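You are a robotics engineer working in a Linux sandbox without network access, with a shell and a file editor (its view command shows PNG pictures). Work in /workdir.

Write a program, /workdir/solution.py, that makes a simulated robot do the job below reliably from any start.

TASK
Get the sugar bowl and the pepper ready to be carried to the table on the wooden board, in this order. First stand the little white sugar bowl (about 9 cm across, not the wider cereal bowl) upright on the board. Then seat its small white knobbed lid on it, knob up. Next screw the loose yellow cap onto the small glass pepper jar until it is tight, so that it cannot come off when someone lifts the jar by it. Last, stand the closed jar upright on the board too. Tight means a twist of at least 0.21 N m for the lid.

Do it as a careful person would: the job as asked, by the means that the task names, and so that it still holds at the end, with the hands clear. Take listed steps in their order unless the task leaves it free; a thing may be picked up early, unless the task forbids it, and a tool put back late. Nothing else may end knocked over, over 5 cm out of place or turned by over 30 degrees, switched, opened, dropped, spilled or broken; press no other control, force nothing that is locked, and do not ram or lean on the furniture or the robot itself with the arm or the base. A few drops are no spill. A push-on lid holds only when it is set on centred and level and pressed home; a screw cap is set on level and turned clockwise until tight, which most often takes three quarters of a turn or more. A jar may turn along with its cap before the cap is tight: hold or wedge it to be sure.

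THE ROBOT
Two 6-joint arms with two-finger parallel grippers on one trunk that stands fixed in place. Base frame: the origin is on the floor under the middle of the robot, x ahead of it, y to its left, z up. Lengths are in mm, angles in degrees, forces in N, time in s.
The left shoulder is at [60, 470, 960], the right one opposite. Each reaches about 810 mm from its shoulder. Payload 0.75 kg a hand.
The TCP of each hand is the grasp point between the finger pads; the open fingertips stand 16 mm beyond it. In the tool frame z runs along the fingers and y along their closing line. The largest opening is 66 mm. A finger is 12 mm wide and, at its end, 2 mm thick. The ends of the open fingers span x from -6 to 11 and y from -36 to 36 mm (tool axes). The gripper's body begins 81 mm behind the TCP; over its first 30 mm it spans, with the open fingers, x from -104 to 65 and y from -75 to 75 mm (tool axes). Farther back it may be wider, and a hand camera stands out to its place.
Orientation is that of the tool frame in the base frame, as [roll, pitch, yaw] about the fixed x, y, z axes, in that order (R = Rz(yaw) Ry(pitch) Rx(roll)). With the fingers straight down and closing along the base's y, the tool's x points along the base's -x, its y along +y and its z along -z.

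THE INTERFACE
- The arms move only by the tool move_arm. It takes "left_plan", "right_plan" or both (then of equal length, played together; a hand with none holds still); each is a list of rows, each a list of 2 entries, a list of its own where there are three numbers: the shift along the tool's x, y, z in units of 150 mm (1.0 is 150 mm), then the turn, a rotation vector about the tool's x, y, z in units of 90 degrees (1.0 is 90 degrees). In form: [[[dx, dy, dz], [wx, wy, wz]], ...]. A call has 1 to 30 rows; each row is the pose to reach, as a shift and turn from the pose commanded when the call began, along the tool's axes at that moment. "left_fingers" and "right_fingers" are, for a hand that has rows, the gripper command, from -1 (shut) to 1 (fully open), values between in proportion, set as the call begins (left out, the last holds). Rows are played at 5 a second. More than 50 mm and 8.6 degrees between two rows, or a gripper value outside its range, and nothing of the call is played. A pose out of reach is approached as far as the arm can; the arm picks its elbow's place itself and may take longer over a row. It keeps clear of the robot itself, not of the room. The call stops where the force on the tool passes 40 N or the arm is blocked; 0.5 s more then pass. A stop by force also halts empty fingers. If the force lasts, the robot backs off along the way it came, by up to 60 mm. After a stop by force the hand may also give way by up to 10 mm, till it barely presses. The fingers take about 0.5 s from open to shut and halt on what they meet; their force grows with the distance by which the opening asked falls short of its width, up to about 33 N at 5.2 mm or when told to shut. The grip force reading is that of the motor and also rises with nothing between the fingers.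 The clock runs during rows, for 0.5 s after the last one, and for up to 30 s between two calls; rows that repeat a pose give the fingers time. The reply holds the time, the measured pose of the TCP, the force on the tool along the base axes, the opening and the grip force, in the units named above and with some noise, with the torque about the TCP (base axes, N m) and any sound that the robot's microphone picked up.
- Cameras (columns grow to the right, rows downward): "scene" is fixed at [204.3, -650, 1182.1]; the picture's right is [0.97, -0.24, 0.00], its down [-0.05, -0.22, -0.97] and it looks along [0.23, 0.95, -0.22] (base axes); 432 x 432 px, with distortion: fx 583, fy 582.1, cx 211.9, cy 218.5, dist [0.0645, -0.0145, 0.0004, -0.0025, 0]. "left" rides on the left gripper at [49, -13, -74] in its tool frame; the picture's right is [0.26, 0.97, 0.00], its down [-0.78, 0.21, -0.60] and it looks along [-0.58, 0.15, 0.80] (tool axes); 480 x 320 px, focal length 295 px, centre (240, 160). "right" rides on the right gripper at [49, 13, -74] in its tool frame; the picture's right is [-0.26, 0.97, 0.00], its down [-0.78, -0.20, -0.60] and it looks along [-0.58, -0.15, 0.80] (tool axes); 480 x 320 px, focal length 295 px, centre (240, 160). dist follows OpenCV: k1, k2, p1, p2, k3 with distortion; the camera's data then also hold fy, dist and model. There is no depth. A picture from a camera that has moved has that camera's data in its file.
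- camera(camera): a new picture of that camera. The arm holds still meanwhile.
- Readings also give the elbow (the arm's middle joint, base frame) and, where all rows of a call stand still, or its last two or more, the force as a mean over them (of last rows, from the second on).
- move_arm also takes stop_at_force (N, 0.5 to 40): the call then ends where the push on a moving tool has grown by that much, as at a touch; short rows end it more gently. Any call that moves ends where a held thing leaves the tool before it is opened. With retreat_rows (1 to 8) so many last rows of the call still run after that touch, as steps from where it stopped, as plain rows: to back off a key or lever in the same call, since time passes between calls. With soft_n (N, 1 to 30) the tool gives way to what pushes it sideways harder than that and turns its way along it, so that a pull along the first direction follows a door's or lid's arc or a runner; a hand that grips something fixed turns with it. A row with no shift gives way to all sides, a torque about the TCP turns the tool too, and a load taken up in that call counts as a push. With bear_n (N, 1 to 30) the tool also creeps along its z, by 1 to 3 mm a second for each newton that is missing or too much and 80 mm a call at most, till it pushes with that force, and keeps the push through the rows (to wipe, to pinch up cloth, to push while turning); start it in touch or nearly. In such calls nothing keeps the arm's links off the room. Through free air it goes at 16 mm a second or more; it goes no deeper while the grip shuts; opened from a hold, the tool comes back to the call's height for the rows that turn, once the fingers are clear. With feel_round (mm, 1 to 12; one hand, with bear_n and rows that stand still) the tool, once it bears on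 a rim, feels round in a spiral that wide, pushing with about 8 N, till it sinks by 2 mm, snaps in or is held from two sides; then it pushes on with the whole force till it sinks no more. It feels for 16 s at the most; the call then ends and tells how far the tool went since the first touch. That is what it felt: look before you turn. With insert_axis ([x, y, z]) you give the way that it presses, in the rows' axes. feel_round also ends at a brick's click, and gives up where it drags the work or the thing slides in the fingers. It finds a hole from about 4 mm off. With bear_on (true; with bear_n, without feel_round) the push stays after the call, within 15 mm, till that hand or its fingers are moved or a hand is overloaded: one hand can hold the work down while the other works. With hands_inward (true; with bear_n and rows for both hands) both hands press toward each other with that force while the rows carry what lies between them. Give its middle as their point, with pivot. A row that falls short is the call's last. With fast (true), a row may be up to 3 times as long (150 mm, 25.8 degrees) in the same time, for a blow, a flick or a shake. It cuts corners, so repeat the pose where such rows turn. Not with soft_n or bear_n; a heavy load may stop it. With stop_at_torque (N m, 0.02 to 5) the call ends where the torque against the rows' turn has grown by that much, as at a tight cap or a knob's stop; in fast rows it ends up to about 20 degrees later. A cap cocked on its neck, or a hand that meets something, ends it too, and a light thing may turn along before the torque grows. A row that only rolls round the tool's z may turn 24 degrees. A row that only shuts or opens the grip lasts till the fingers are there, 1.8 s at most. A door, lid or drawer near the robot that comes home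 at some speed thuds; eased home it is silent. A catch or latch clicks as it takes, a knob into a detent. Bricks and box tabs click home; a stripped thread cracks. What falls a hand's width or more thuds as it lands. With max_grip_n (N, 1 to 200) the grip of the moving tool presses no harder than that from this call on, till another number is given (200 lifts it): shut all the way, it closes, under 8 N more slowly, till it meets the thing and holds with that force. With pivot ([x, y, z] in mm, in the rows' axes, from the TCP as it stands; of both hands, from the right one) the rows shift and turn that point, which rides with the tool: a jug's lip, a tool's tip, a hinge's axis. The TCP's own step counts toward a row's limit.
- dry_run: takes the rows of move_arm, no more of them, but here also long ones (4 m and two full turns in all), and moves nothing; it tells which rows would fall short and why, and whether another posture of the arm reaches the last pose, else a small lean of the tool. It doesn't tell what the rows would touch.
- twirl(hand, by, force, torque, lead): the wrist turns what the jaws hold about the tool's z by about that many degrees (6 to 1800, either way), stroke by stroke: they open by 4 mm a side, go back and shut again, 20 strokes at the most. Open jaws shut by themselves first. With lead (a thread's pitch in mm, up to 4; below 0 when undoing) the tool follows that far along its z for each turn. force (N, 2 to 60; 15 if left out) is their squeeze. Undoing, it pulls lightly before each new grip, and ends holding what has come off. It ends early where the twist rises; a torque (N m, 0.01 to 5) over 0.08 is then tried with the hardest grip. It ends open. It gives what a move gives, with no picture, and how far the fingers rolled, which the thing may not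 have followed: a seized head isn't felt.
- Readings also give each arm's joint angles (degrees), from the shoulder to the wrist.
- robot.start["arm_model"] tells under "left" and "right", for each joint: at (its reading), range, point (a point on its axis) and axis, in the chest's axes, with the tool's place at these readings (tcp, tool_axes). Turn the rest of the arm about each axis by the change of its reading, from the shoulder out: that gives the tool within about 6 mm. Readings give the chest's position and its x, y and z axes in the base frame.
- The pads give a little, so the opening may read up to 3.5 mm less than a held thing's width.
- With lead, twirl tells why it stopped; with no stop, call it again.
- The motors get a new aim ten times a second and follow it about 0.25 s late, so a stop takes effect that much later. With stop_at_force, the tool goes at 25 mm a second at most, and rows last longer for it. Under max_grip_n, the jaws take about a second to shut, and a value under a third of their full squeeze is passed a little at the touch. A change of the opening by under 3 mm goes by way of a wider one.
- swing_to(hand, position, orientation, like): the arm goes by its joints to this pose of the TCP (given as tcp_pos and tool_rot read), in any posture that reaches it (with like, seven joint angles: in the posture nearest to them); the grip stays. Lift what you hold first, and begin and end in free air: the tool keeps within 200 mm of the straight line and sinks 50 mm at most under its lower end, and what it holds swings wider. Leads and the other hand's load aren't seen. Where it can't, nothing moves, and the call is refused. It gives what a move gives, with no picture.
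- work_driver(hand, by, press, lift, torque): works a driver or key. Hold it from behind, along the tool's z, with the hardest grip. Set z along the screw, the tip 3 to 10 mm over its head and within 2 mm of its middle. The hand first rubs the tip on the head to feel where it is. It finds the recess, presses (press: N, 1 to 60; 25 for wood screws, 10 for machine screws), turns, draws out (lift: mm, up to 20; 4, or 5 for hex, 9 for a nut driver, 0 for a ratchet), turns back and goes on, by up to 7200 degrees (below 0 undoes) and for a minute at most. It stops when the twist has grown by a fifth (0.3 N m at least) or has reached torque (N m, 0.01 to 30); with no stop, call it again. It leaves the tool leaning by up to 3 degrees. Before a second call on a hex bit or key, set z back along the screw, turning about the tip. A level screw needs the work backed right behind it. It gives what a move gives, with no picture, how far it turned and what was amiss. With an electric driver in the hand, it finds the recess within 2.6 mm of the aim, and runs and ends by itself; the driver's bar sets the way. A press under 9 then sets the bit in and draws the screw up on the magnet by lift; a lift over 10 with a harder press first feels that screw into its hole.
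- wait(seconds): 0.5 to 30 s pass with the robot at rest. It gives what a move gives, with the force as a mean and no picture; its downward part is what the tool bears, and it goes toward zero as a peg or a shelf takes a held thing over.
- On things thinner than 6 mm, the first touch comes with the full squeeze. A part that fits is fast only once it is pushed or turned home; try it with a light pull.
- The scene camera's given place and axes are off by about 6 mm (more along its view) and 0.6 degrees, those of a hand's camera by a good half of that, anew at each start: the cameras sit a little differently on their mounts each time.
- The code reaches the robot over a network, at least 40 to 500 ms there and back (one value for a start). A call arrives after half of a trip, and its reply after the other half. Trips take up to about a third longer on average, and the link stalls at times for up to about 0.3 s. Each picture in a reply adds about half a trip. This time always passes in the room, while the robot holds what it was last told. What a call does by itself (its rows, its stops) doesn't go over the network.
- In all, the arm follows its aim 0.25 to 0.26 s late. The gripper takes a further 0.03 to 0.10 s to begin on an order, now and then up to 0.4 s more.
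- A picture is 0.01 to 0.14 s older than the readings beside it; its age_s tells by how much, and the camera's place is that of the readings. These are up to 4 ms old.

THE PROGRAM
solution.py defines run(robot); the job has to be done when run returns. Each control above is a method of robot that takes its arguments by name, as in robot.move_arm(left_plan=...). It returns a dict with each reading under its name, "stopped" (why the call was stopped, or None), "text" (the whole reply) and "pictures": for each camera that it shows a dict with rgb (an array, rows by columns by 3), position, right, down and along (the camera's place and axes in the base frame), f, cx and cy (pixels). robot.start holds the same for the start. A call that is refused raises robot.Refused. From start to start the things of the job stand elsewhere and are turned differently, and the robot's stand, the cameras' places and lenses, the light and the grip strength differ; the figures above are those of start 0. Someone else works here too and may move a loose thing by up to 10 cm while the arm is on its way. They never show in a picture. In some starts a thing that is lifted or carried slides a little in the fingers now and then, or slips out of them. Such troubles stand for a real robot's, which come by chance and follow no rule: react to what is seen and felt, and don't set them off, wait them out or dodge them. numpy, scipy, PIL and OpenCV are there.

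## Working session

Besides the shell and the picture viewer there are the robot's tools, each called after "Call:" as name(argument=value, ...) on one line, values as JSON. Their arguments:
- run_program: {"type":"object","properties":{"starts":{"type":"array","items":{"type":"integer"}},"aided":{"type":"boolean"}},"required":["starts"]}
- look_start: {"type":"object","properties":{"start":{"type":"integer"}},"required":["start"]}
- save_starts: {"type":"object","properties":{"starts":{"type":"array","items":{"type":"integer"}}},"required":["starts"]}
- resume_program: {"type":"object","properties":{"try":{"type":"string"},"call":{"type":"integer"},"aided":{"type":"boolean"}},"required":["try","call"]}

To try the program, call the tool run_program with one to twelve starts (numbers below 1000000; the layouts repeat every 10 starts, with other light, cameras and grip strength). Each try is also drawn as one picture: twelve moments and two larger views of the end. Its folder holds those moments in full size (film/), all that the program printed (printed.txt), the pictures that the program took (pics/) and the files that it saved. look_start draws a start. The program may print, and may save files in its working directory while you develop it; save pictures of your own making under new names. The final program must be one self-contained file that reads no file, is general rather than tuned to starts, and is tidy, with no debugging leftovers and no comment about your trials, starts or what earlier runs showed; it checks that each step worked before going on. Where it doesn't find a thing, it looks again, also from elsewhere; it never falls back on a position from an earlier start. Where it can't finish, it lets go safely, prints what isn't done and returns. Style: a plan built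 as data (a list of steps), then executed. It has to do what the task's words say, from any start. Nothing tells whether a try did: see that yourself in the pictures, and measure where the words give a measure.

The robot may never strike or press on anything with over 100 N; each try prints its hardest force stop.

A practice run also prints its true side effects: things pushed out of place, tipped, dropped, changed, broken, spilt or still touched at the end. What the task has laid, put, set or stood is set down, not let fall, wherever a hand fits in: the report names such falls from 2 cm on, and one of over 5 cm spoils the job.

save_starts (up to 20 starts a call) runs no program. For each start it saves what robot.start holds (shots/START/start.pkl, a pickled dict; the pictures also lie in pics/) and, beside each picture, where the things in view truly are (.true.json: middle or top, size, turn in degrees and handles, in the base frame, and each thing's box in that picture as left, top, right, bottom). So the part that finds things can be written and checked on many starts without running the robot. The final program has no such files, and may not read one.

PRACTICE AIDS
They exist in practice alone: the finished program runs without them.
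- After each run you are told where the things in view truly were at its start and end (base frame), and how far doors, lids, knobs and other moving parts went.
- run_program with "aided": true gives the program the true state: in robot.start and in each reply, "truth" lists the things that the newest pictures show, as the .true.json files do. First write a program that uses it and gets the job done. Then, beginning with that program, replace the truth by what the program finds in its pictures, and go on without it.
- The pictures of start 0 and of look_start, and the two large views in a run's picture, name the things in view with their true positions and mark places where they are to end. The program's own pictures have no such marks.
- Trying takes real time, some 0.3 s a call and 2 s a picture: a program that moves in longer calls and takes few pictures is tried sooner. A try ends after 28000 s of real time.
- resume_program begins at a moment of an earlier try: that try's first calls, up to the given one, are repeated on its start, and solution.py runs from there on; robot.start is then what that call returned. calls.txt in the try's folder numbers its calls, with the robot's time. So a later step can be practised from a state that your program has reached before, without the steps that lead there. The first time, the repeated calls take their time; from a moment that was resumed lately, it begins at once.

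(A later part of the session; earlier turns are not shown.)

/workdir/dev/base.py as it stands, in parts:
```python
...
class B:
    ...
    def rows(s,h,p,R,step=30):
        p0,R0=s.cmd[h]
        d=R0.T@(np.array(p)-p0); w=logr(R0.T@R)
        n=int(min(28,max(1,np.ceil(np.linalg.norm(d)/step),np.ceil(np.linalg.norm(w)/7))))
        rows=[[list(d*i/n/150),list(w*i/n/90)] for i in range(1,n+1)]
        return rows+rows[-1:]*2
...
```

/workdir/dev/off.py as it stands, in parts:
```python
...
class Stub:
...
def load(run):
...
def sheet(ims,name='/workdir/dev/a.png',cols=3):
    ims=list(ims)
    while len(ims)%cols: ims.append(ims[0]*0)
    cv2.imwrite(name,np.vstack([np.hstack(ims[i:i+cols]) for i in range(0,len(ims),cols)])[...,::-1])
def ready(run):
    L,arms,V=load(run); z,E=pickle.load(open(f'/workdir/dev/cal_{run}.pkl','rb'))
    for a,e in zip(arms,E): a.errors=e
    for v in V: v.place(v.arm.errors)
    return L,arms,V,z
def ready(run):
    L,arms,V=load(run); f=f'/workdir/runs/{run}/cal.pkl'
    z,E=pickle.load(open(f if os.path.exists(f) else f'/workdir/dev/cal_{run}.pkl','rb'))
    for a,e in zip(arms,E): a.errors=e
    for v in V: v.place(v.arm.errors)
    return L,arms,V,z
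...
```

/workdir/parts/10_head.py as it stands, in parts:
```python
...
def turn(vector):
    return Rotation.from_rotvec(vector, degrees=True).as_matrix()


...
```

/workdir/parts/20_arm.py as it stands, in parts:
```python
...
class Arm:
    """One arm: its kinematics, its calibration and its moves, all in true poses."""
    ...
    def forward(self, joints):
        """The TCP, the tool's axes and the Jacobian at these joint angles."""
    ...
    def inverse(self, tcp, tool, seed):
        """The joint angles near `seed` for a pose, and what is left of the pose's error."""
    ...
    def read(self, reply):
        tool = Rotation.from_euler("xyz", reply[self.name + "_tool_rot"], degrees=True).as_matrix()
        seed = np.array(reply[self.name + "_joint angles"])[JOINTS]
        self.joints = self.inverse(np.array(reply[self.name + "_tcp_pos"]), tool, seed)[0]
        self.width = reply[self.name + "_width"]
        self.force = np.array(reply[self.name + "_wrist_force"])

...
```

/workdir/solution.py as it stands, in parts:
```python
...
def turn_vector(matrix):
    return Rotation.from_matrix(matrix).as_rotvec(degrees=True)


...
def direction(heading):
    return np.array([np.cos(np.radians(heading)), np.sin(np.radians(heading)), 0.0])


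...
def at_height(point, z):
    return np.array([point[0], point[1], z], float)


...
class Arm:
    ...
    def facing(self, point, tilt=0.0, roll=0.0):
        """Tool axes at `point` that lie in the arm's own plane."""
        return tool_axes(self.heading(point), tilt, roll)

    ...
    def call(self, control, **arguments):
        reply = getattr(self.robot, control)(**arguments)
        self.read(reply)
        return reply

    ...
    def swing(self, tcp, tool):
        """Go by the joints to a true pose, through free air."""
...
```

View /workdir/dev/a.png

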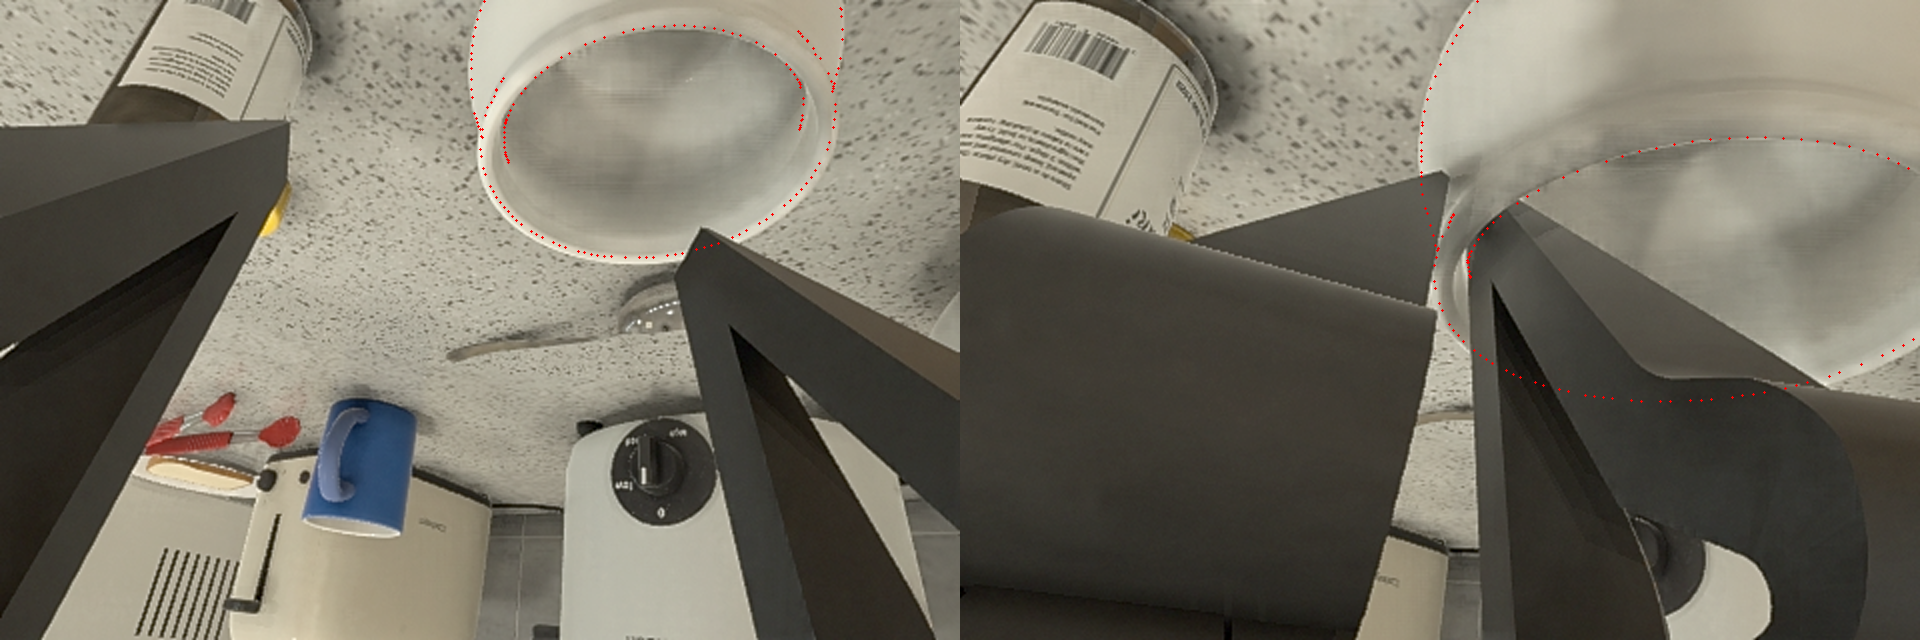

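```bash
cd /workdir/dev && cat >> off.py <<'E'
def commands(run,hand=0):
    """true commanded joints after each call, rebuilt from the rows"""
    L=pickle.load(open(f'/workdir/runs/{run}/log.pkl','rb')); a=Arm(Stub(L[0][2]),('left','right')[hand])
    p,R=a.forward(a.joints)[:2]; n=-1; out=[]; q=a.joints.copy()
    for name,k,o in L:
        if o is None: continue
        n+=1
        if 'left_tcp_pos' not in o or n==0: continue
        q0=a.joints.copy(); a.read(o); rows=k.get(a.name+'_plan')
        if rows: p,R=p+R@np.array(rows[-1][0])*150,R@turn(np.array(rows[-1][1])*90)
        if name in('swing_to','twirl') and k['hand']==a.name: return out
        if o['stopped'] and rows: p,R=a.forward(a.joints)[:2]
        c=a.inverse(p,R,a.joints)[0]
        if rows: out.append((n,len(rows),a.joints.copy(),a.joints-q0,c-a.joints,c-q,o['t'],a.force.copy(),np.array(o[a.name+'_ft_torque'])))
        q=c
    return out
E
python -c "
from off import *
for n,k,q,dq,tr,dc,t,f,T in commands('007_start2'):
    print(n,k,'q',q[[1,2,4]].round(),'dcmd',dc[[0,1,2,4]],'dq',dq[[0,1,2,4]],'trail',tr)
"
```

```text
1 15 q [-24. 106.  98.] dcmd [-33.   -33.6   28.92   3.88] dq [-33.52 -33.07  28.87   3.52] trail [ 0.52 -0.53  0.04 -0.49  0.36  0.49]
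17 6 q [ -6.  83. 115.] dcmd [  7.93  20.07 -24.74  17.92] dq [  7.8   18.63 -23.64  17.31] trail [ 0.66  1.23 -1.25 -0.36  0.74  0.63]
19 10 q [ 10.  64. 116.] dcmd [ 23.03  15.04 -17.32   0.2 ] dq [ 23.7   15.81 -18.53   0.85] trail [-0.01  0.45 -0.04 -0.12  0.1   0.21]
21 11 q [31. 53. 96.] dcmd [ 11.66  21.09 -10.83 -20.4 ] dq [ 11.62  21.2  -11.16 -19.65] trail [ 0.03  0.34  0.3   0.22 -0.65  0.22]
23 11 q [ 24.  59. 103.] dcmd [-2.29 -9.21  5.78  7.44] dq [-2.03 -7.04  5.69  6.53] trail [-0.23 -1.84  0.38  0.21  0.26 -0.35]
25 10 q [24. 68. 64.] dcmd [ -1.05  -0.26   9.35 -40.1 ] dq [ -1.12  -0.4    9.28 -39.08] trail [-0.16 -1.7   0.45  0.26 -0.76 -0.55]
27 17 q [27. 56. 95.] dcmd [ -5.02   5.55 -12.36  32.47] dq [ -5.07   3.46 -11.64  31.19] trail [-0.12  0.39 -0.27  0.01  0.52 -0.09]
29 12 q [ 23.  65. 107.] dcmd [-2.03 -6.02  9.43 11.89] dq [-2.04 -4.15  8.83 12.18] trail [-0.1  -1.48  0.34  0.03  0.23  0.52]
31 12 q [34. 53. 70.] dcmd [  5.24  12.48 -11.69 -38.89] dq [  5.05  10.76 -11.81 -37.69] trail [ 0.09  0.24  0.46 -0.   -0.97  0.36]
32 3 q [34. 61. 61.] dcmd [ 0.09  0.32  7.17 -7.74] dq [ 0.23  0.05  7.71 -8.58] trail [-0.05  0.51 -0.08  0.1  -0.13  0.31]
34 5 q [34. 61. 61.] dcmd [ 0. -0.  0. -0.] dq [ 0.03 -0.01  0.27 -0.16] trail [-0.08  0.52 -0.35  0.16  0.03 -0.3 ]
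35 3 q [38. 59. 59.] dcmd [-0.36  4.4  -2.64 -2.26] dq [-0.19  4.27 -2.35 -2.01] trail [-0.25  0.65 -0.65  0.31 -0.23 -0.45]
36 2 q [38. 59. 59.] dcmd [0.   0.09 0.83 0.37] dq [-0.02  0.37 -0.12  0.35] trail [-0.22  0.38  0.31  0.37 -0.21 -0.46]
37 2 q [38. 59. 59.] dcmd [-0.01 -1.85  0.3  -0.37] dq [-0.13 -0.08  0.42 -0.14] trail [-0.1  -1.39  0.19  0.43 -0.44 -0.43]
38 2 q [38. 59. 58.] dcmd [ 0.29 -0.21 -0.81 -0.17] dq [ 0.06  0.   -0.02 -0.59] trail [ 0.13 -1.6  -0.6   0.34 -0.02 -0.22]
39 2 q [38. 59. 59.] dcmd [ 0.08 -0.21 -0.1   0.42] dq [ 0.06  0.   -0.16  0.15] trail [ 0.16 -1.81 -0.55  0.16  0.26  0.12]
40 2 q [38. 59. 59.] dcmd [ 0.   -0.2   0.84  0.28] dq [ 0.12 -0.04  0.03  0.22] trail [ 0.04 -1.97  0.26  0.16  0.32  0.32]
41 5 q [41. 57. 58.] dcmd [-0.31  5.15 -2.72 -1.88] dq [-0.22  2.72 -2.25 -0.87] trail [-0.04  0.46 -0.2   0.11 -0.69  0.24]
42 3 q [42. 57. 57.] dcmd [ 0.27  0.63  0.79 -0.62] dq [ 0.04  0.68  0.19 -0.88] trail [ 0.19  0.41  0.4  -0.03 -0.43 -0.03]
43 2 q [42. 57. 57.] dcmd [-0.   -1.88  0.25  0.32] dq [ 0.04  0.02  0.01 -0.  ] trail [ 0.15 -1.48  0.64  0.01 -0.1   0.16]
44 2 q [42. 57. 57.] dcmd [ 0.   -0.09  0.17  0.24] dq [-0.01 -0.05  0.29  0.05] trail [ 0.17 -1.53  0.52 -0.02  0.08  0.48]
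45 2 q [42. 57. 58.] dcmd [-0.   -0.05 -0.83  0.18] dq [ 0.12  0.01 -0.67  0.79] trail [ 0.04 -1.58  0.36  0.32 -0.52  0.03]
46 2 q [42. 57. 58.] dcmd [-0.29 -0.05  0.83 -0.6 ] dq [-0.17 -0.02  0.03 -0.03] trail [-0.07 -1.61  1.16  0.34 -1.1  -0.26]
47 5 q [42. 57. 58.] dcmd [-0. -0.  0. -0.] dq [ 0.01 -0.05  0.15 -0.2 ] trail [-0.08 -1.56  1.01  0.35 -0.89 -0.28]
48 4 q [42. 57. 58.] dcmd [-0.   -0.33 -1.78  1.63] dq [-0.01  0.01 -0.31  0.69] trail [-0.08 -1.91 -0.46  0.3   0.04 -0.29]
50 2 q [41. 58. 57.] dcmd [-0.35 -1.4   2.71 -1.98] dq [-0.18 -0.73  1.53 -1.26] trail [-0.24 -2.58  0.72  0.52 -0.68 -0.37]
51 29 q [16. 93. 45.] dcmd [-10.66 -22.63  33.74 -11.16] dq [-10.9  -25.21  34.45 -11.84] trail [0. 0. 0. 0. 0. 0.]
```

```bash
cd /workdir/dev && cat >> off.py <<'E'
def torques(a,q,f,T):
    J=a.forward(q)[2]; return J[:3].T@f/1000*57.2958+J[3:].T@T
E
python -c "
from off import *
L,arms,V,z=ready('007_start2'); a=arms[0]
for n,k,q,dq,tr,dc,t,f,T in commands('007_start2'):
    print(n,k,'q',q[[1,2,4]].round(),'dq',dq,'trail',tr[[0,1,2,4]],'tau',-torques(a,q,f,T))
"
```

```text
1 15 q [-24. 106.  98.] dq [-33.52 -33.07  28.87   0.49   3.52 -51.05] trail [ 0.52 -0.53  0.04  0.36] tau [-0.34 -0.11  2.81 -0.32  2.2  -0.07]
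17 6 q [ -6.  83. 115.] dq [  7.8   18.63 -23.64  -0.56  17.31   0.32] trail [ 0.66  1.23 -1.25  0.74] tau [ 0.26 -0.32 -3.45  0.12 -1.28 -0.  ]
19 10 q [ 10.  64. 116.] dq [ 23.7   15.81 -18.53  -0.06   0.85  58.47] trail [-0.01  0.45 -0.04  0.1 ] tau [ 0.01 -1.04 -4.53  0.1  -2.43 -0.03]
21 11 q [31. 53. 96.] dq [ 11.62  21.2  -11.16  -0.14 -19.65  16.84] trail [ 0.03  0.34  0.3  -0.65] tau [ 0.47 -1.04 -4.07  0.3  -3.69  0.02]
23 11 q [ 24.  59. 103.] dq [ -2.03  -7.04   5.69   0.29   6.53 -46.72] trail [-0.23 -1.84  0.38  0.26] tau [-0.36  0.72  5.66 -0.25  4.93 -0.01]
25 10 q [24. 68. 64.] dq [ -1.12  -0.4    9.28   0.08 -39.08 -28.18] trail [-0.16 -1.7   0.45 -0.76] tau [-0.36  0.97  5.97 -0.25  4.24 -0.12]
27 17 q [27. 56. 95.] dq [ -5.07   3.46 -11.64  -0.01  31.19 -78.58] trail [-0.12  0.39 -0.27  0.52] tau [-0.61  0.21 -1.12 -0.19 -0.9  -0.04]
29 12 q [ 23.  65. 107.] dq [-2.04 -4.15  8.83 -0.23 12.18 47.76] trail [-0.1  -1.48  0.34  0.23] tau [-0.11  0.05  5.06 -0.1   4.47  0.04]
31 12 q [34. 53. 70.] dq [  5.05  10.76 -11.81  -1.15 -37.69  35.31] trail [ 0.09  0.24  0.46 -0.97] tau [ 0.79 -2.43 -6.08  0.34 -4.75  0.08]
32 3 q [34. 61. 61.] dq [ 0.23  0.05  7.71  0.08 -8.58  0.32] trail [-0.05  0.51 -0.08 -0.13] tau [-0.05  2.94  2.82  0.07  0.95  0.05]
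34 5 q [34. 61. 61.] dq [ 0.03 -0.01  0.27 -0.06 -0.16  0.61] trail [-0.08  0.52 -0.35  0.03] tau [ 0.43  3.1   3.    0.05  1.05 -0.03]
35 3 q [38. 59. 59.] dq [-0.19  4.27 -2.35 -0.01 -2.01 -0.68] trail [-0.25  0.65 -0.65 -0.23] tau [-0.4  -1.18 -5.39 -0.11 -4.46  0.  ]
36 2 q [38. 59. 59.] dq [-0.02  0.37 -0.12  0.07  0.35 -0.04] trail [-0.22  0.38  0.31 -0.21] tau [-0.51  0.04 -2.03 -0.16 -1.59 -0.05]
37 2 q [38. 59. 59.] dq [-0.13 -0.08  0.42  0.03 -0.14 -0.04] trail [-0.1  -1.39  0.19 -0.44] tau [-0.29  1.54  5.49 -0.2   3.85 -0.07]
38 2 q [38. 59. 58.] dq [ 0.06  0.   -0.02  0.12 -0.59 -0.2 ] trail [ 0.13 -1.6  -0.6  -0.02] tau [ 0.02 -1.31  2.66  0.11  2.57  0.04]
39 2 q [38. 59. 59.] dq [ 0.06  0.   -0.16  0.02  0.15 -0.05] trail [ 0.16 -1.81 -0.55  0.26] tau [ 0.18 -4.72 -2.91  0.15 -0.38  0.08]
40 2 q [38. 59. 59.] dq [ 0.12 -0.04  0.03 -0.11  0.22  0.07] trail [ 0.04 -1.97  0.26  0.32] tau [-0.19  0.08  5.64 -0.1   5.04  0.  ]
41 5 q [41. 57. 58.] dq [-0.22  2.72 -2.25  0.06 -0.87  0.22] trail [-0.04  0.46 -0.2  -0.69] tau [-0.35 -2.23 -5.96 -0.02 -4.59  0.08]
42 3 q [42. 57. 57.] dq [ 0.04  0.68  0.19  0.09 -0.88  0.  ] trail [ 0.19  0.41  0.4  -0.43] tau [ 0.76  1.7   0.    0.2  -0.93  0.01]
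43 2 q [42. 57. 57.] dq [ 0.04  0.02  0.01 -0.18 -0.   -0.24] trail [ 0.15 -1.48  0.64 -0.1 ] tau [-0.06 -0.41  2.08 -0.07  2.16 -0.  ]
44 2 q [42. 57. 57.] dq [-0.01 -0.05  0.29  0.03  0.05 -0.02] trail [ 0.17 -1.53  0.52  0.08] tau [ 0.31  1.01  4.76  0.03  3.71 -0.02]
45 2 q [42. 57. 58.] dq [ 0.12  0.01 -0.67 -0.34  0.79  0.65] trail [ 0.04 -1.58  0.36 -0.52] tau [ 0.65 -4.13 -4.27  0.05 -1.86 -0.02]
46 2 q [42. 57. 58.] dq [-0.17 -0.02  0.03  0.34 -0.03 -0.16] trail [-0.07 -1.61  1.16 -1.1 ] tau [-0.24  1.94  4.33  0.09  2.79  0.06]
47 5 q [42. 57. 58.] dq [ 0.01 -0.05  0.15 -0.02 -0.2   0.02] trail [-0.08 -1.56  1.01 -0.89] tau [ 0.09  2.13  4.95 -0.02  3.23 -0.04]
48 4 q [42. 57. 58.] dq [-0.01  0.01 -0.31  0.05  0.69 -0.03] trail [-0.08 -1.91 -0.46  0.04] tau [-0.03 -4.08 -1.76 -0.03  0.28  0.01]
50 2 q [41. 58. 57.] dq [-0.18 -0.73  1.53  0.65 -1.26 -0.33] trail [-0.24 -2.58  0.72 -0.68] tau [-0.88  0.29  6.08 -0.09  4.89  0.08]
51 29 q [16. 93. 45.] dq [-10.9  -25.21  34.45   0.52 -11.84   0.78] trail [0. 0. 0. 0.] tau [ 0.14 -0.7  -4.    0.03 -2.12 -0.02]
```

```bash
cd /workdir/dev && python -c "
from off import *
L,arms,V,z=ready('007_start2'); a=arms[0]
for n,k,q,dq,tr,dc,t,f,T in commands('007_start2'):
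    J=a.forward(q)[2]; tf=-J[:3].T@f/1000*57.2958; tt=-J[3:].T@T
    print(n,'q',q[[1,2,4]].round(),'dq',dq[[1,2,4]],'trail',tr[[1,2,4]],'Jf',tf[[0,1,2,4]],'wrist-centred',np.array([tf[1]+tf[4],tf[2]-tf[4]]),'Jt',tt[[1,2,3,4,5]])
print(a.axes)
"
```

```text
1 q [-24. 106.  98.] dq [-33.07  28.87   3.52] trail [-0.53  0.04  0.36] Jf [-0.41 -0.5   2.41  1.81] wrist-centred [1.3  0.61] Jt [ 0.4   0.4   0.05  0.4  -0.07]
17 q [ -6.  83. 115.] dq [ 18.63 -23.64  17.31] trail [ 1.23 -1.25  0.74] Jf [ 0.25 -0.8  -3.93 -1.76] wrist-centred [-2.57 -2.16] Jt [ 0.48  0.48 -0.04  0.48 -0.  ]
19 q [ 10.  64. 116.] dq [ 15.81 -18.53   0.85] trail [ 0.45 -0.04  0.1 ] Jf [-0.   -1.49 -4.97 -2.88] wrist-centred [-4.37 -2.09] Jt [ 0.45  0.45  0.11  0.45 -0.03]
21 q [31. 53. 96.] dq [ 21.2  -11.16 -19.65] trail [ 0.34  0.3  -0.65] Jf [ 0.49 -0.55 -3.59 -3.2 ] wrist-centred [-3.76 -0.39] Jt [-0.49 -0.49  0.12 -0.49  0.02]
23 q [ 24.  59. 103.] dq [-7.04  5.69  6.53] trail [-1.84  0.38  0.26] Jf [-0.38  0.38  5.32  4.58] wrist-centred [4.96 0.74] Jt [ 0.34  0.34 -0.09  0.34 -0.01]
25 q [24. 68. 64.] dq [ -0.4    9.28 -39.08] trail [-1.7   0.45 -0.76] Jf [-0.45  1.4   6.4   4.68] wrist-centred [6.08 1.72] Jt [-0.43 -0.43 -0.1  -0.43 -0.12]
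27 q [27. 56. 95.] dq [  3.46 -11.64  31.19] trail [ 0.39 -0.27  0.52] Jf [-0.65 -0.24 -1.58 -1.35] wrist-centred [-1.6  -0.22] Jt [ 0.46  0.46  0.07  0.46 -0.04]
29 q [ 23.  65. 107.] dq [-4.15  8.83 12.18] trail [-1.48  0.34  0.23] Jf [-0.08 -0.41  4.6   4.01] wrist-centred [3.61 0.59] Jt [ 0.45  0.45 -0.07  0.45  0.05]
31 q [34. 53. 70.] dq [ 10.76 -11.81 -37.69] trail [ 0.24  0.46 -0.97] Jf [ 0.81 -2.22 -5.87 -4.54] wrist-centred [-6.76 -1.33] Jt [-0.21 -0.21  0.13 -0.21  0.08]
32 q [34. 61. 61.] dq [ 0.05  7.71 -8.58] trail [ 0.51 -0.08 -0.13] Jf [-0.02  3.42  3.3   1.43] wrist-centred [4.85 1.87] Jt [-0.48 -0.48  0.05 -0.48  0.05]
34 q [34. 61. 61.] dq [-0.01  0.27 -0.16] trail [ 0.52 -0.35  0.03] Jf [0.44 3.54 3.44 1.49] wrist-centred [5.04 1.95] Jt [-0.44 -0.44 -0.11 -0.44 -0.03]
35 q [38. 59. 59.] dq [ 4.27 -2.35 -2.01] trail [ 0.65 -0.65 -0.23] Jf [-0.43 -0.69 -4.91 -3.97] wrist-centred [-4.67 -0.93] Jt [-0.48 -0.48  0.04 -0.48 -0.  ]
36 q [38. 59. 59.] dq [ 0.37 -0.12  0.35] trail [ 0.38  0.31 -0.21] Jf [-0.57 -0.32 -2.39 -1.95] wrist-centred [-2.27 -0.44] Jt [ 0.36  0.36  0.02  0.36 -0.05]
37 q [38. 59. 59.] dq [-0.08  0.42 -0.14] trail [-1.39  0.19 -0.44] Jf [-0.31  2.05  6.    4.36] wrist-centred [6.42 1.64] Jt [-0.51 -0.51 -0.15 -0.51 -0.07]
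38 q [38. 59. 58.] dq [ 0.   -0.02 -0.59] trail [-1.6  -0.6  -0.02] Jf [ 0.01 -0.84  3.13  3.04] wrist-centred [2.2  0.09] Jt [-0.47 -0.47  0.1  -0.47  0.04]
39 q [38. 59. 59.] dq [ 0.   -0.16  0.15] trail [-1.81 -0.55  0.26] Jf [ 0.23 -5.15 -3.33 -0.81] wrist-centred [-5.96 -2.53] Jt [0.43 0.43 0.11 0.43 0.08]
40 q [38. 59. 59.] dq [-0.04  0.03  0.22] trail [-1.97  0.26  0.32] Jf [-0.14 -0.27  5.29  4.69] wrist-centred [4.42 0.6 ] Jt [ 0.35  0.35 -0.09  0.35  0.  ]
41 q [41. 57. 58.] dq [ 2.72 -2.25 -0.87] trail [ 0.46 -0.2  -0.69] Jf [-0.31 -1.75 -5.48 -4.11] wrist-centred [-5.86 -1.37] Jt [-0.48 -0.48  0.1  -0.48  0.08]
42 q [42. 57. 57.] dq [ 0.68  0.19 -0.88] trail [ 0.41  0.4  -0.43] Jf [ 0.77  2.18  0.48 -0.45] wrist-centred [1.72 0.93] Jt [-0.48 -0.48 -0.02 -0.48  0.01]
43 q [42. 57. 57.] dq [ 0.02  0.01 -0.  ] trail [-1.48  0.64 -0.1 ] Jf [-0.02 -0.75  1.74  1.83] wrist-centred [ 1.08 -0.08] Jt [ 0.34  0.34 -0.07  0.34 -0.  ]
44 q [42. 57. 57.] dq [-0.05  0.29  0.05] trail [-1.53  0.52  0.08] Jf [0.33 1.09 4.84 3.79] wrist-centred [4.88 1.05] Jt [-0.08 -0.08 -0.09 -0.08 -0.02]
45 q [42. 57. 58.] dq [ 0.01 -0.67  0.79] trail [-1.58  0.36 -0.52] Jf [ 0.68 -4.58 -4.72 -2.31] wrist-centred [-6.88 -2.42] Jt [ 0.45  0.45 -0.09  0.45 -0.02]
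46 q [42. 57. 58.] dq [-0.02  0.03 -0.03] trail [-1.61  1.16 -1.1 ] Jf [-0.24  2.39  4.79  3.25] wrist-centred [5.64 1.54] Jt [-0.45 -0.45  0.12 -0.45  0.06]
47 q [42. 57. 58.] dq [-0.05  0.15 -0.2 ] trail [-1.56  1.01 -0.89] Jf [0.07 2.63 5.45 3.73] wrist-centred [6.36 1.72] Jt [-0.5  -0.5  -0.08 -0.5  -0.04]
48 q [42. 57. 58.] dq [ 0.01 -0.31  0.69] trail [-1.91 -0.46  0.04] Jf [-0.01 -4.4  -2.08 -0.04] wrist-centred [-4.44 -2.04] Jt [ 0.32  0.32 -0.01  0.32  0.01]
50 q [41. 58. 57.] dq [-0.73  1.53 -1.26] trail [-2.58  0.72 -0.68] Jf [-0.85  0.79  6.58  5.39] wrist-centred [6.18 1.19] Jt [-0.5  -0.5   0.13 -0.5   0.08]
51 q [16. 93. 45.] dq [-25.21  34.45 -11.84] trail [0. 0. 0.] Jf [ 0.11 -1.14 -4.44 -2.56] wrist-centred [-3.7  -1.88] Jt [ 0.44  0.44 -0.01  0.44 -0.02]
[[ 0.    0.   -1.  ]
 [ 0.77  0.64  0.  ]
 [ 0.77  0.64  0.  ]
 [-0.63  0.77 -0.07]
 [ 0.77  0.64  0.  ]
 [ 0.01 -0.01  1.  ]]
```

```bash
cd /workdir && cat > parts/probe5.py <<'E'
def run(robot):
    L, R = Arm(robot, "left"), Arm(robot, "right")
    p = np.array([280, -400, 1100.]); R.swing(p, R.facing(p))
    D = []
    for dist, tilt in ((620, 35), (400, 10)):
        p = at_height(L.shoulder + dist * direction(-50), 1010); L.swing(p, L.facing(p, tilt))
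        c = L.joints + L.trail
        def step(new, tag, rows=1):
            nonlocal c
            o, A = L.forward(c)[:2]; t, T = L.forward(new)[:2]
            r = L.call("move_arm", left_plan=[[list(A.T @ (t - o) / 150), list(turn_vector(A.T @ T) / 90)]] * rows)
            c = new; D.append((tag, dist, c.copy(), L.joints.copy(), r["left_joint angles"], L.force.copy(), r["left_ft_torque"], r["t"]))
        for s in (6, -6):
            o, A = L.forward(c)[:2]
            step(L.inverse(o, A @ turn([0, s, 0]), c)[0], "rot")
            for _ in range(4): step(c, "hold")
        for j, size in ((1, .4), (2, .25), (4, .25), (0, .12)):
            for s in [1] * 9 + [-1] * 13 + [1] * 11:
                step(c + s * size * np.eye(6)[j], f"j{j}")
        L.trail = np.zeros(6)
    _pickle.dump(D, open("id.pkl", "wb"))
E
cat parts/[1-3]*.py parts/probe5.py parts/hook.py > solution.py
```

```text
(no output)
```

Call:
run_program(starts=[2], aided=true)

```text
start 2: the program ran to its end; ended at 237 s after 287 calls; force stops 0; side effects: none; picture: runs/008_start2/film.png
truly, at the start (base frame, mm): sugar bowl middle [448.0, -17.0, 882.0], turned -91.0 degrees; chopping board top [435.0, 250.0, 872.0], turned 90.0 degrees; sugar bowl lid middle [344.0, -11.0, 868.0], turned 178.0 degrees; spice jar middle [386.0, -121.0, 900.0], turned 119.0 degrees; wooden board middle [435.0, 250.0, 861.0], turned 90.0 degrees; lid middle [430.0, -190.0, 859.0], turned 90.0 degrees; kitchen scale tare button middle [624.0, 255.0, 869.0], slid to -0.0 (shut 0.0, open 2.0); cereal bowl middle [640.0, 90.0, 884.0], turned -90.0 degrees; spoon middle [600.0, -130.0, 859.0], turned 94.0 degrees; top bench drawer middle [511.0, 129.0, 706.0], slid to 0.0 (shut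 0.0, open 400.0)
truly, at the end (base frame, mm): sugar bowl middle [508.0, -73.0, 882.0], turned -95.0 degrees; chopping board top [435.0, 250.0, 872.0], turned 90.0 degrees; sugar bowl lid middle [344.0, -11.0, 868.0], turned 178.0 degrees; spice jar middle [386.0, -121.0, 900.0], turned 119.0 degrees; wooden board middle [435.0, 250.0, 861.0], turned 90.0 degrees; kitchen scale tare button middle [624.0, 255.0, 869.0], slid to -0.0 (shut 0.0, open 2.0); top bench drawer middle [511.0, 129.0, 706.0], slid to 0.0 (shut 0.0, open 400.0); lid middle [430.0, -190.0, 859.0], turned 90.0 degrees; cereal bowl middle [640.0, 90.0, 884.0], turned -90.0 degrees; spoon middle [600.0, -130.0, 859.0], turned 94.0 degrees; tongs middle [596.0, -564.0, 865.0], turned 90.0 degrees; mug middle [650.0, -350.0, 897.0], turned 150.0 degrees; kitchen scale middle [710.0, 310.0, 859.0], turned -90.0 degrees
truly, parts that move: kitchen scale tare button slides from 0 (shut) to 2 (open) mm: -0 at the start, -0 to -0 on the way, -0 at the end; top bench drawer slides from 0 (shut) to 400 (open) mm: 0 at the start, 0 to 0 on the way, 0 at the end; rice cooker heat dial turns from 210 (shut) to 0 (open) degrees: 210 at the start, 210 to 210 on the way, 210 at the end
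```

```bash
cd /workdir/dev && cat > plot.py <<'E'
import numpy as np, cv2
def plot(series,w=470,h=300,title=''):
    im=np.full((h,w,3),255,np.uint8); X=np.concatenate([s[0] for s in series]); Y=np.concatenate([s[1] for s in series])
    x0,x1,y0,y1=X.min(),X.max()+1e-9,Y.min(),Y.max()+1e-9
    for (x,y),c in zip(series,[(200,0,0),(0,130,0),(0,0,220),(200,120,0),(150,0,150),(0,150,150)]*9):
        P=np.c_[10+(np.array(x)-x0)/(x1-x0)*(w-20),h-20-(np.array(y)-y0)/(y1-y0)*(h-45)].astype(np.int32)
        cv2.polylines(im,[P],False,c,1,cv2.LINE_AA)
        for p in P: cv2.circle(im,tuple(p),2,c,-1)
    cv2.putText(im,f'{title} x {x0:.2f}..{x1:.2f} y {y0:.2f}..{y1:.2f}',(5,15),0,.45,(0,0,0),1,cv2.LINE_AA); cv2.rectangle(im,(0,0),(w-1,h-1),(0,0,0))
    return im
E
python -c "
from off import *
from plot import plot
L,arms,V=load('008_start2'); a=arms[0]
D=pickle.load(open('/workdir/runs/008_start2/id.pkl','rb'))
for d in D[:10]: print(d[0],d[2]-D[0][2],d[3]-D[0][3],np.array(d[4])[[1,3,5]])
def tau(d):
    J=a.forward(d[3])[2]; tf=-J[:3].T@d[5]/1000*57.2958; tt=-J[3:].T@np.array(d[6]); t=tf+tt; t[[1,2,4]]-=tf[4]; return t
ims=[]
for dist in(620,400):
  for j in(1,2,4,0):
    S=[d for d in D if d[0]==f'j{j}' and d[1]==dist]; c=np.array([d[2][j] for d in S]); c-=c[0]
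    ims.append(plot([(c,np.array([d[3][k]-S[0][3][k] for d in S])) for k in (j,*[k for k in(1,2,4) if k!=j])],title=f'{dist} j{j} q'))
  for j in(1,2,4,0):
    S=[d for d in D if d[0]==f'j{j}' and d[1]==dist]; c=np.array([d[2][j] for d in S]); c-=c[0]
    ims.append(plot([(c,np.array([tau(d)[k] for d in S])) for k in (j,*[k for k in(1,2,4) if k!=j])],title=f'{dist} j{j} tau'))
sheet(ims,cols=4)
"
```

```text
rot [0. 0. 0. 0. 0. 0.] [0. 0. 0. 0. 0. 0.] [36.1 51.5 63.4]
hold [0. 0. 0. 0. 0. 0.] [-0.01  0.41 -0.84 -0.05  0.73  0.1 ] [36.5 50.6 64.1]
hold [0. 0. 0. 0. 0. 0.] [-0.03  0.47 -0.88 -0.03  0.71  0.07] [36.5 50.6 64.1]
hold [0. 0. 0. 0. 0. 0.] [-0.04  0.49 -0.93 -0.03  0.74  0.06] [36.5 50.5 64.2]
hold [0. 0. 0. 0. 0. 0.] [-0.04  0.49 -0.93 -0.03  0.74  0.06] [36.5 50.5 64.2]
rot [ -0.01  -4.76  10.3    0.02 -11.54  -0.01] [-0.1  -1.53  8.27 -0.   -9.83  0.01] [34.6 59.6 53.6]
hold [ -0.01  -4.76  10.3    0.02 -11.54  -0.01] [ -0.1   -1.79   8.79   0.   -10.3    0.01] [34.3 60.1 53.2]
hold [ -0.01  -4.76  10.3    0.02 -11.54  -0.01] [ -0.11  -1.82   8.79   0.01 -10.27  -0.  ] [34.3 60.1 53.2]
hold [ -0.01  -4.76  10.3    0.02 -11.54  -0.01] [ -0.11  -1.82   8.78   0.01 -10.26  -0.  ] [34.3 60.2 53.2]
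hold [ -0.01  -4.76  10.3    0.02 -11.54  -0.01] [ -0.1   -1.77   8.66   0.   -10.19   0.01] [34.3 60.2 53.2]
```

View /workdir/dev/a.png

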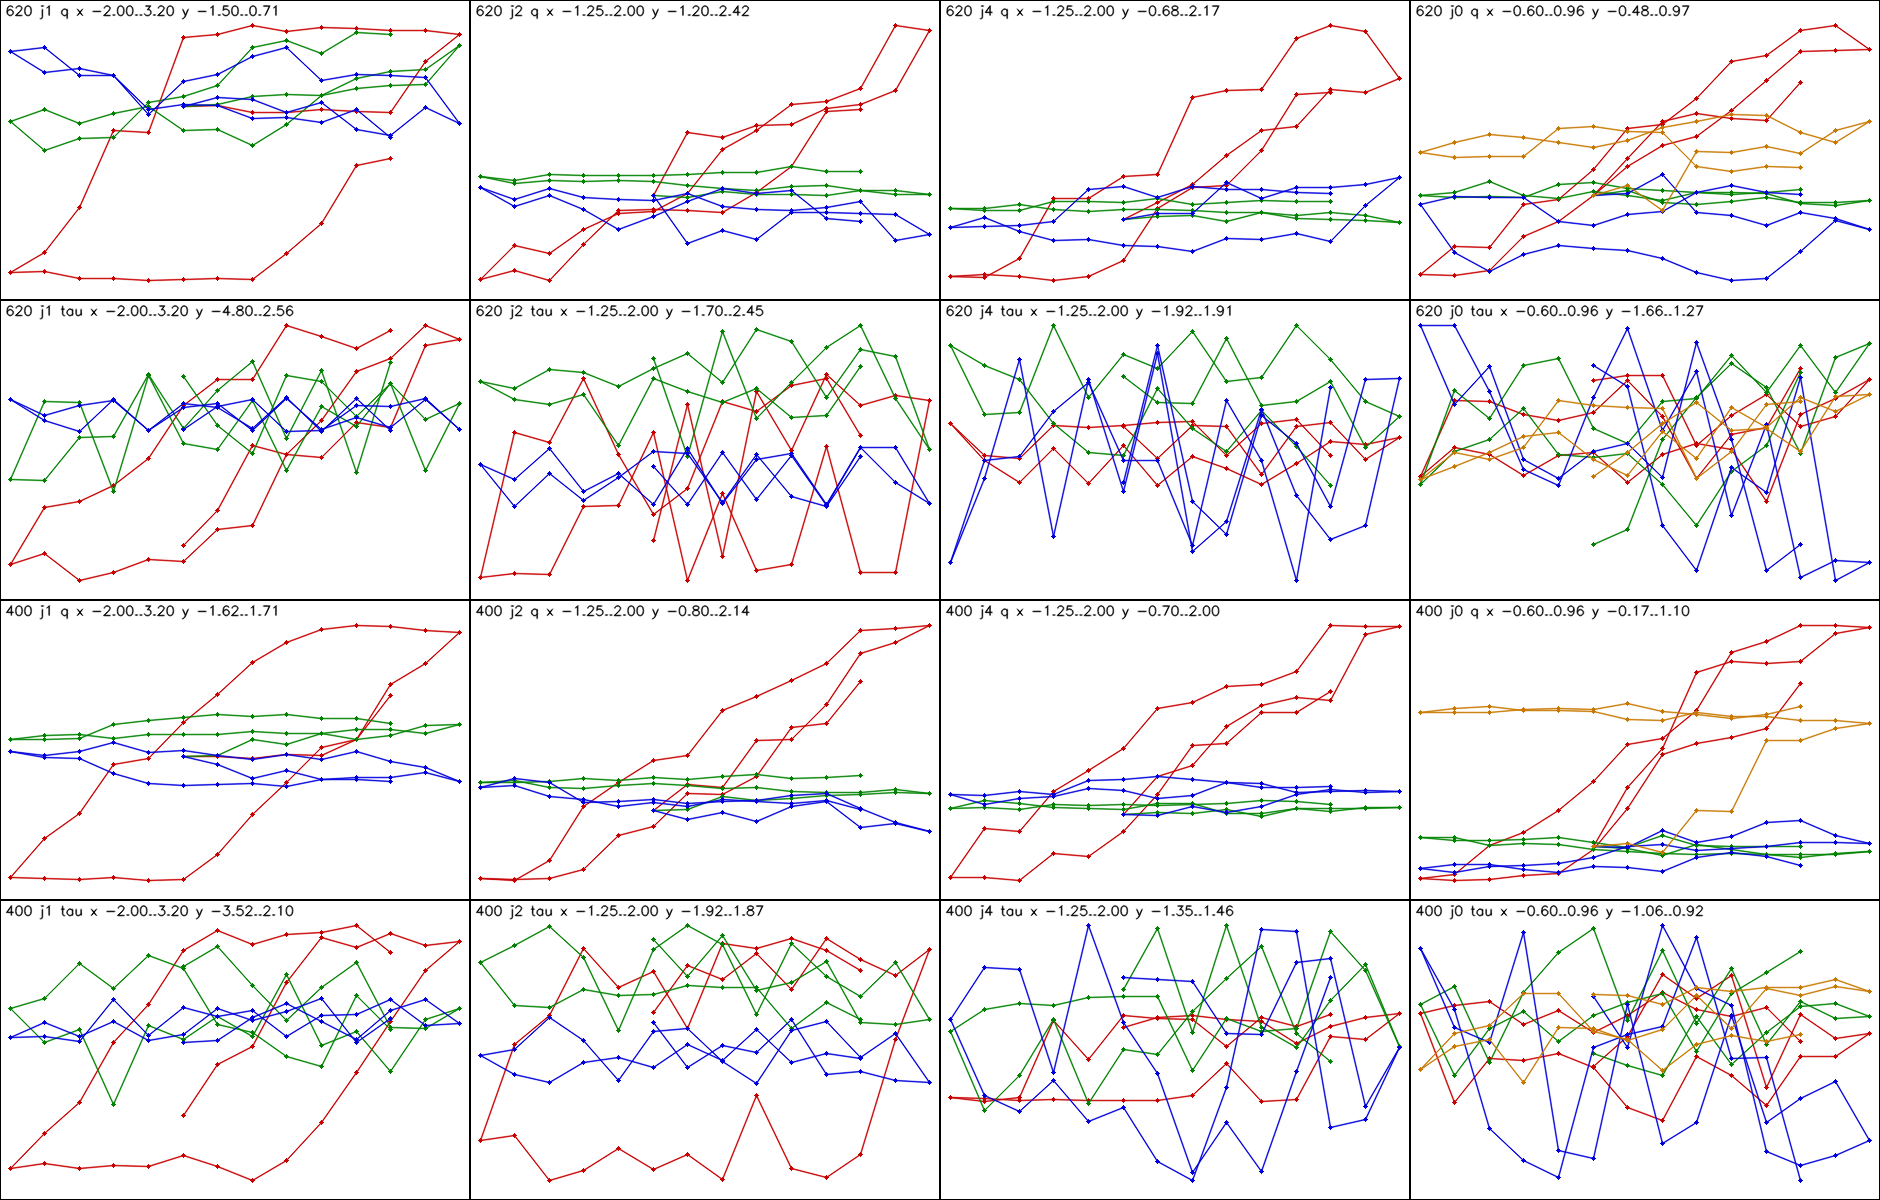

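```bash
cd /workdir/dev && python -c "
from off import *
from plot import plot
L,arms,V=load('008_start2'); a=arms[0]
D=pickle.load(open('/workdir/runs/008_start2/id.pkl','rb'))
def tau(d):
    J=a.forward(d[3])[2]; tf=-J[:3].T@d[5]/1000*57.2958; tt=-J[3:].T@np.array(d[6]); t=tf+tt; t[[1,2,4]]-=tf[4]; return t
ims=[]
for dist in(620,400):
  S=[d for d in D if d[0][0]=='j' and d[1]==dist]
  E=np.array([d[2]-d[3] for d in S]); T=np.array([tau(d) for d in S])
  kp=np.array([4,3,6,3,2,1.])
  print(dist,'slope',[np.polyfit(T[:,j],E[:,j],1)[0].round(2) for j in range(6)],'corr',[np.corrcoef(T[:,j],E[:,j])[0,1].round(2) for j in range(6)])
  out=[]
  for d,t in zip(S,T):
    q=d[3]+t/kp; p,R=a.forward(q)[:2]; p0,R0=a.forward(d[2])[:2]
    out.append(np.r_[R0.T@(p-p0),turn_vector(R0.T@R)])
  out=np.array(out); n=np.arange(len(S))
  ims+=[plot([(n,out[:,k]-out[:,k].mean()) for k in range(3)],w=940,title='shift'),plot([(n,out[:,k]-out[:,k].mean()) for k in range(3,6)],w=940,title='turn')]
  ims+=[plot([(n,E[:,k]) for k in (2,4)],w=940,title='trail'),plot([(n,T[:,k]) for k in (2,4)],w=940,title='tau')]
sheet(ims,cols=2)
"
```

```text
620 slope [np.float64(0.07), np.float64(0.39), np.float64(0.01), np.float64(-0.16), np.float64(0.02), np.float64(0.4)] corr [np.float64(0.39), np.float64(0.93), np.float64(0.02), np.float64(-0.12), np.float64(0.02), np.float64(0.16)]
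400 slope [np.float64(0.03), np.float64(0.37), np.float64(0.11), np.float64(0.0), np.float64(0.28), np.float64(0.78)] corr [np.float64(0.08), np.float64(0.94), np.float64(0.55), np.float64(0.01), np.float64(0.39), np.float64(0.18)]
```

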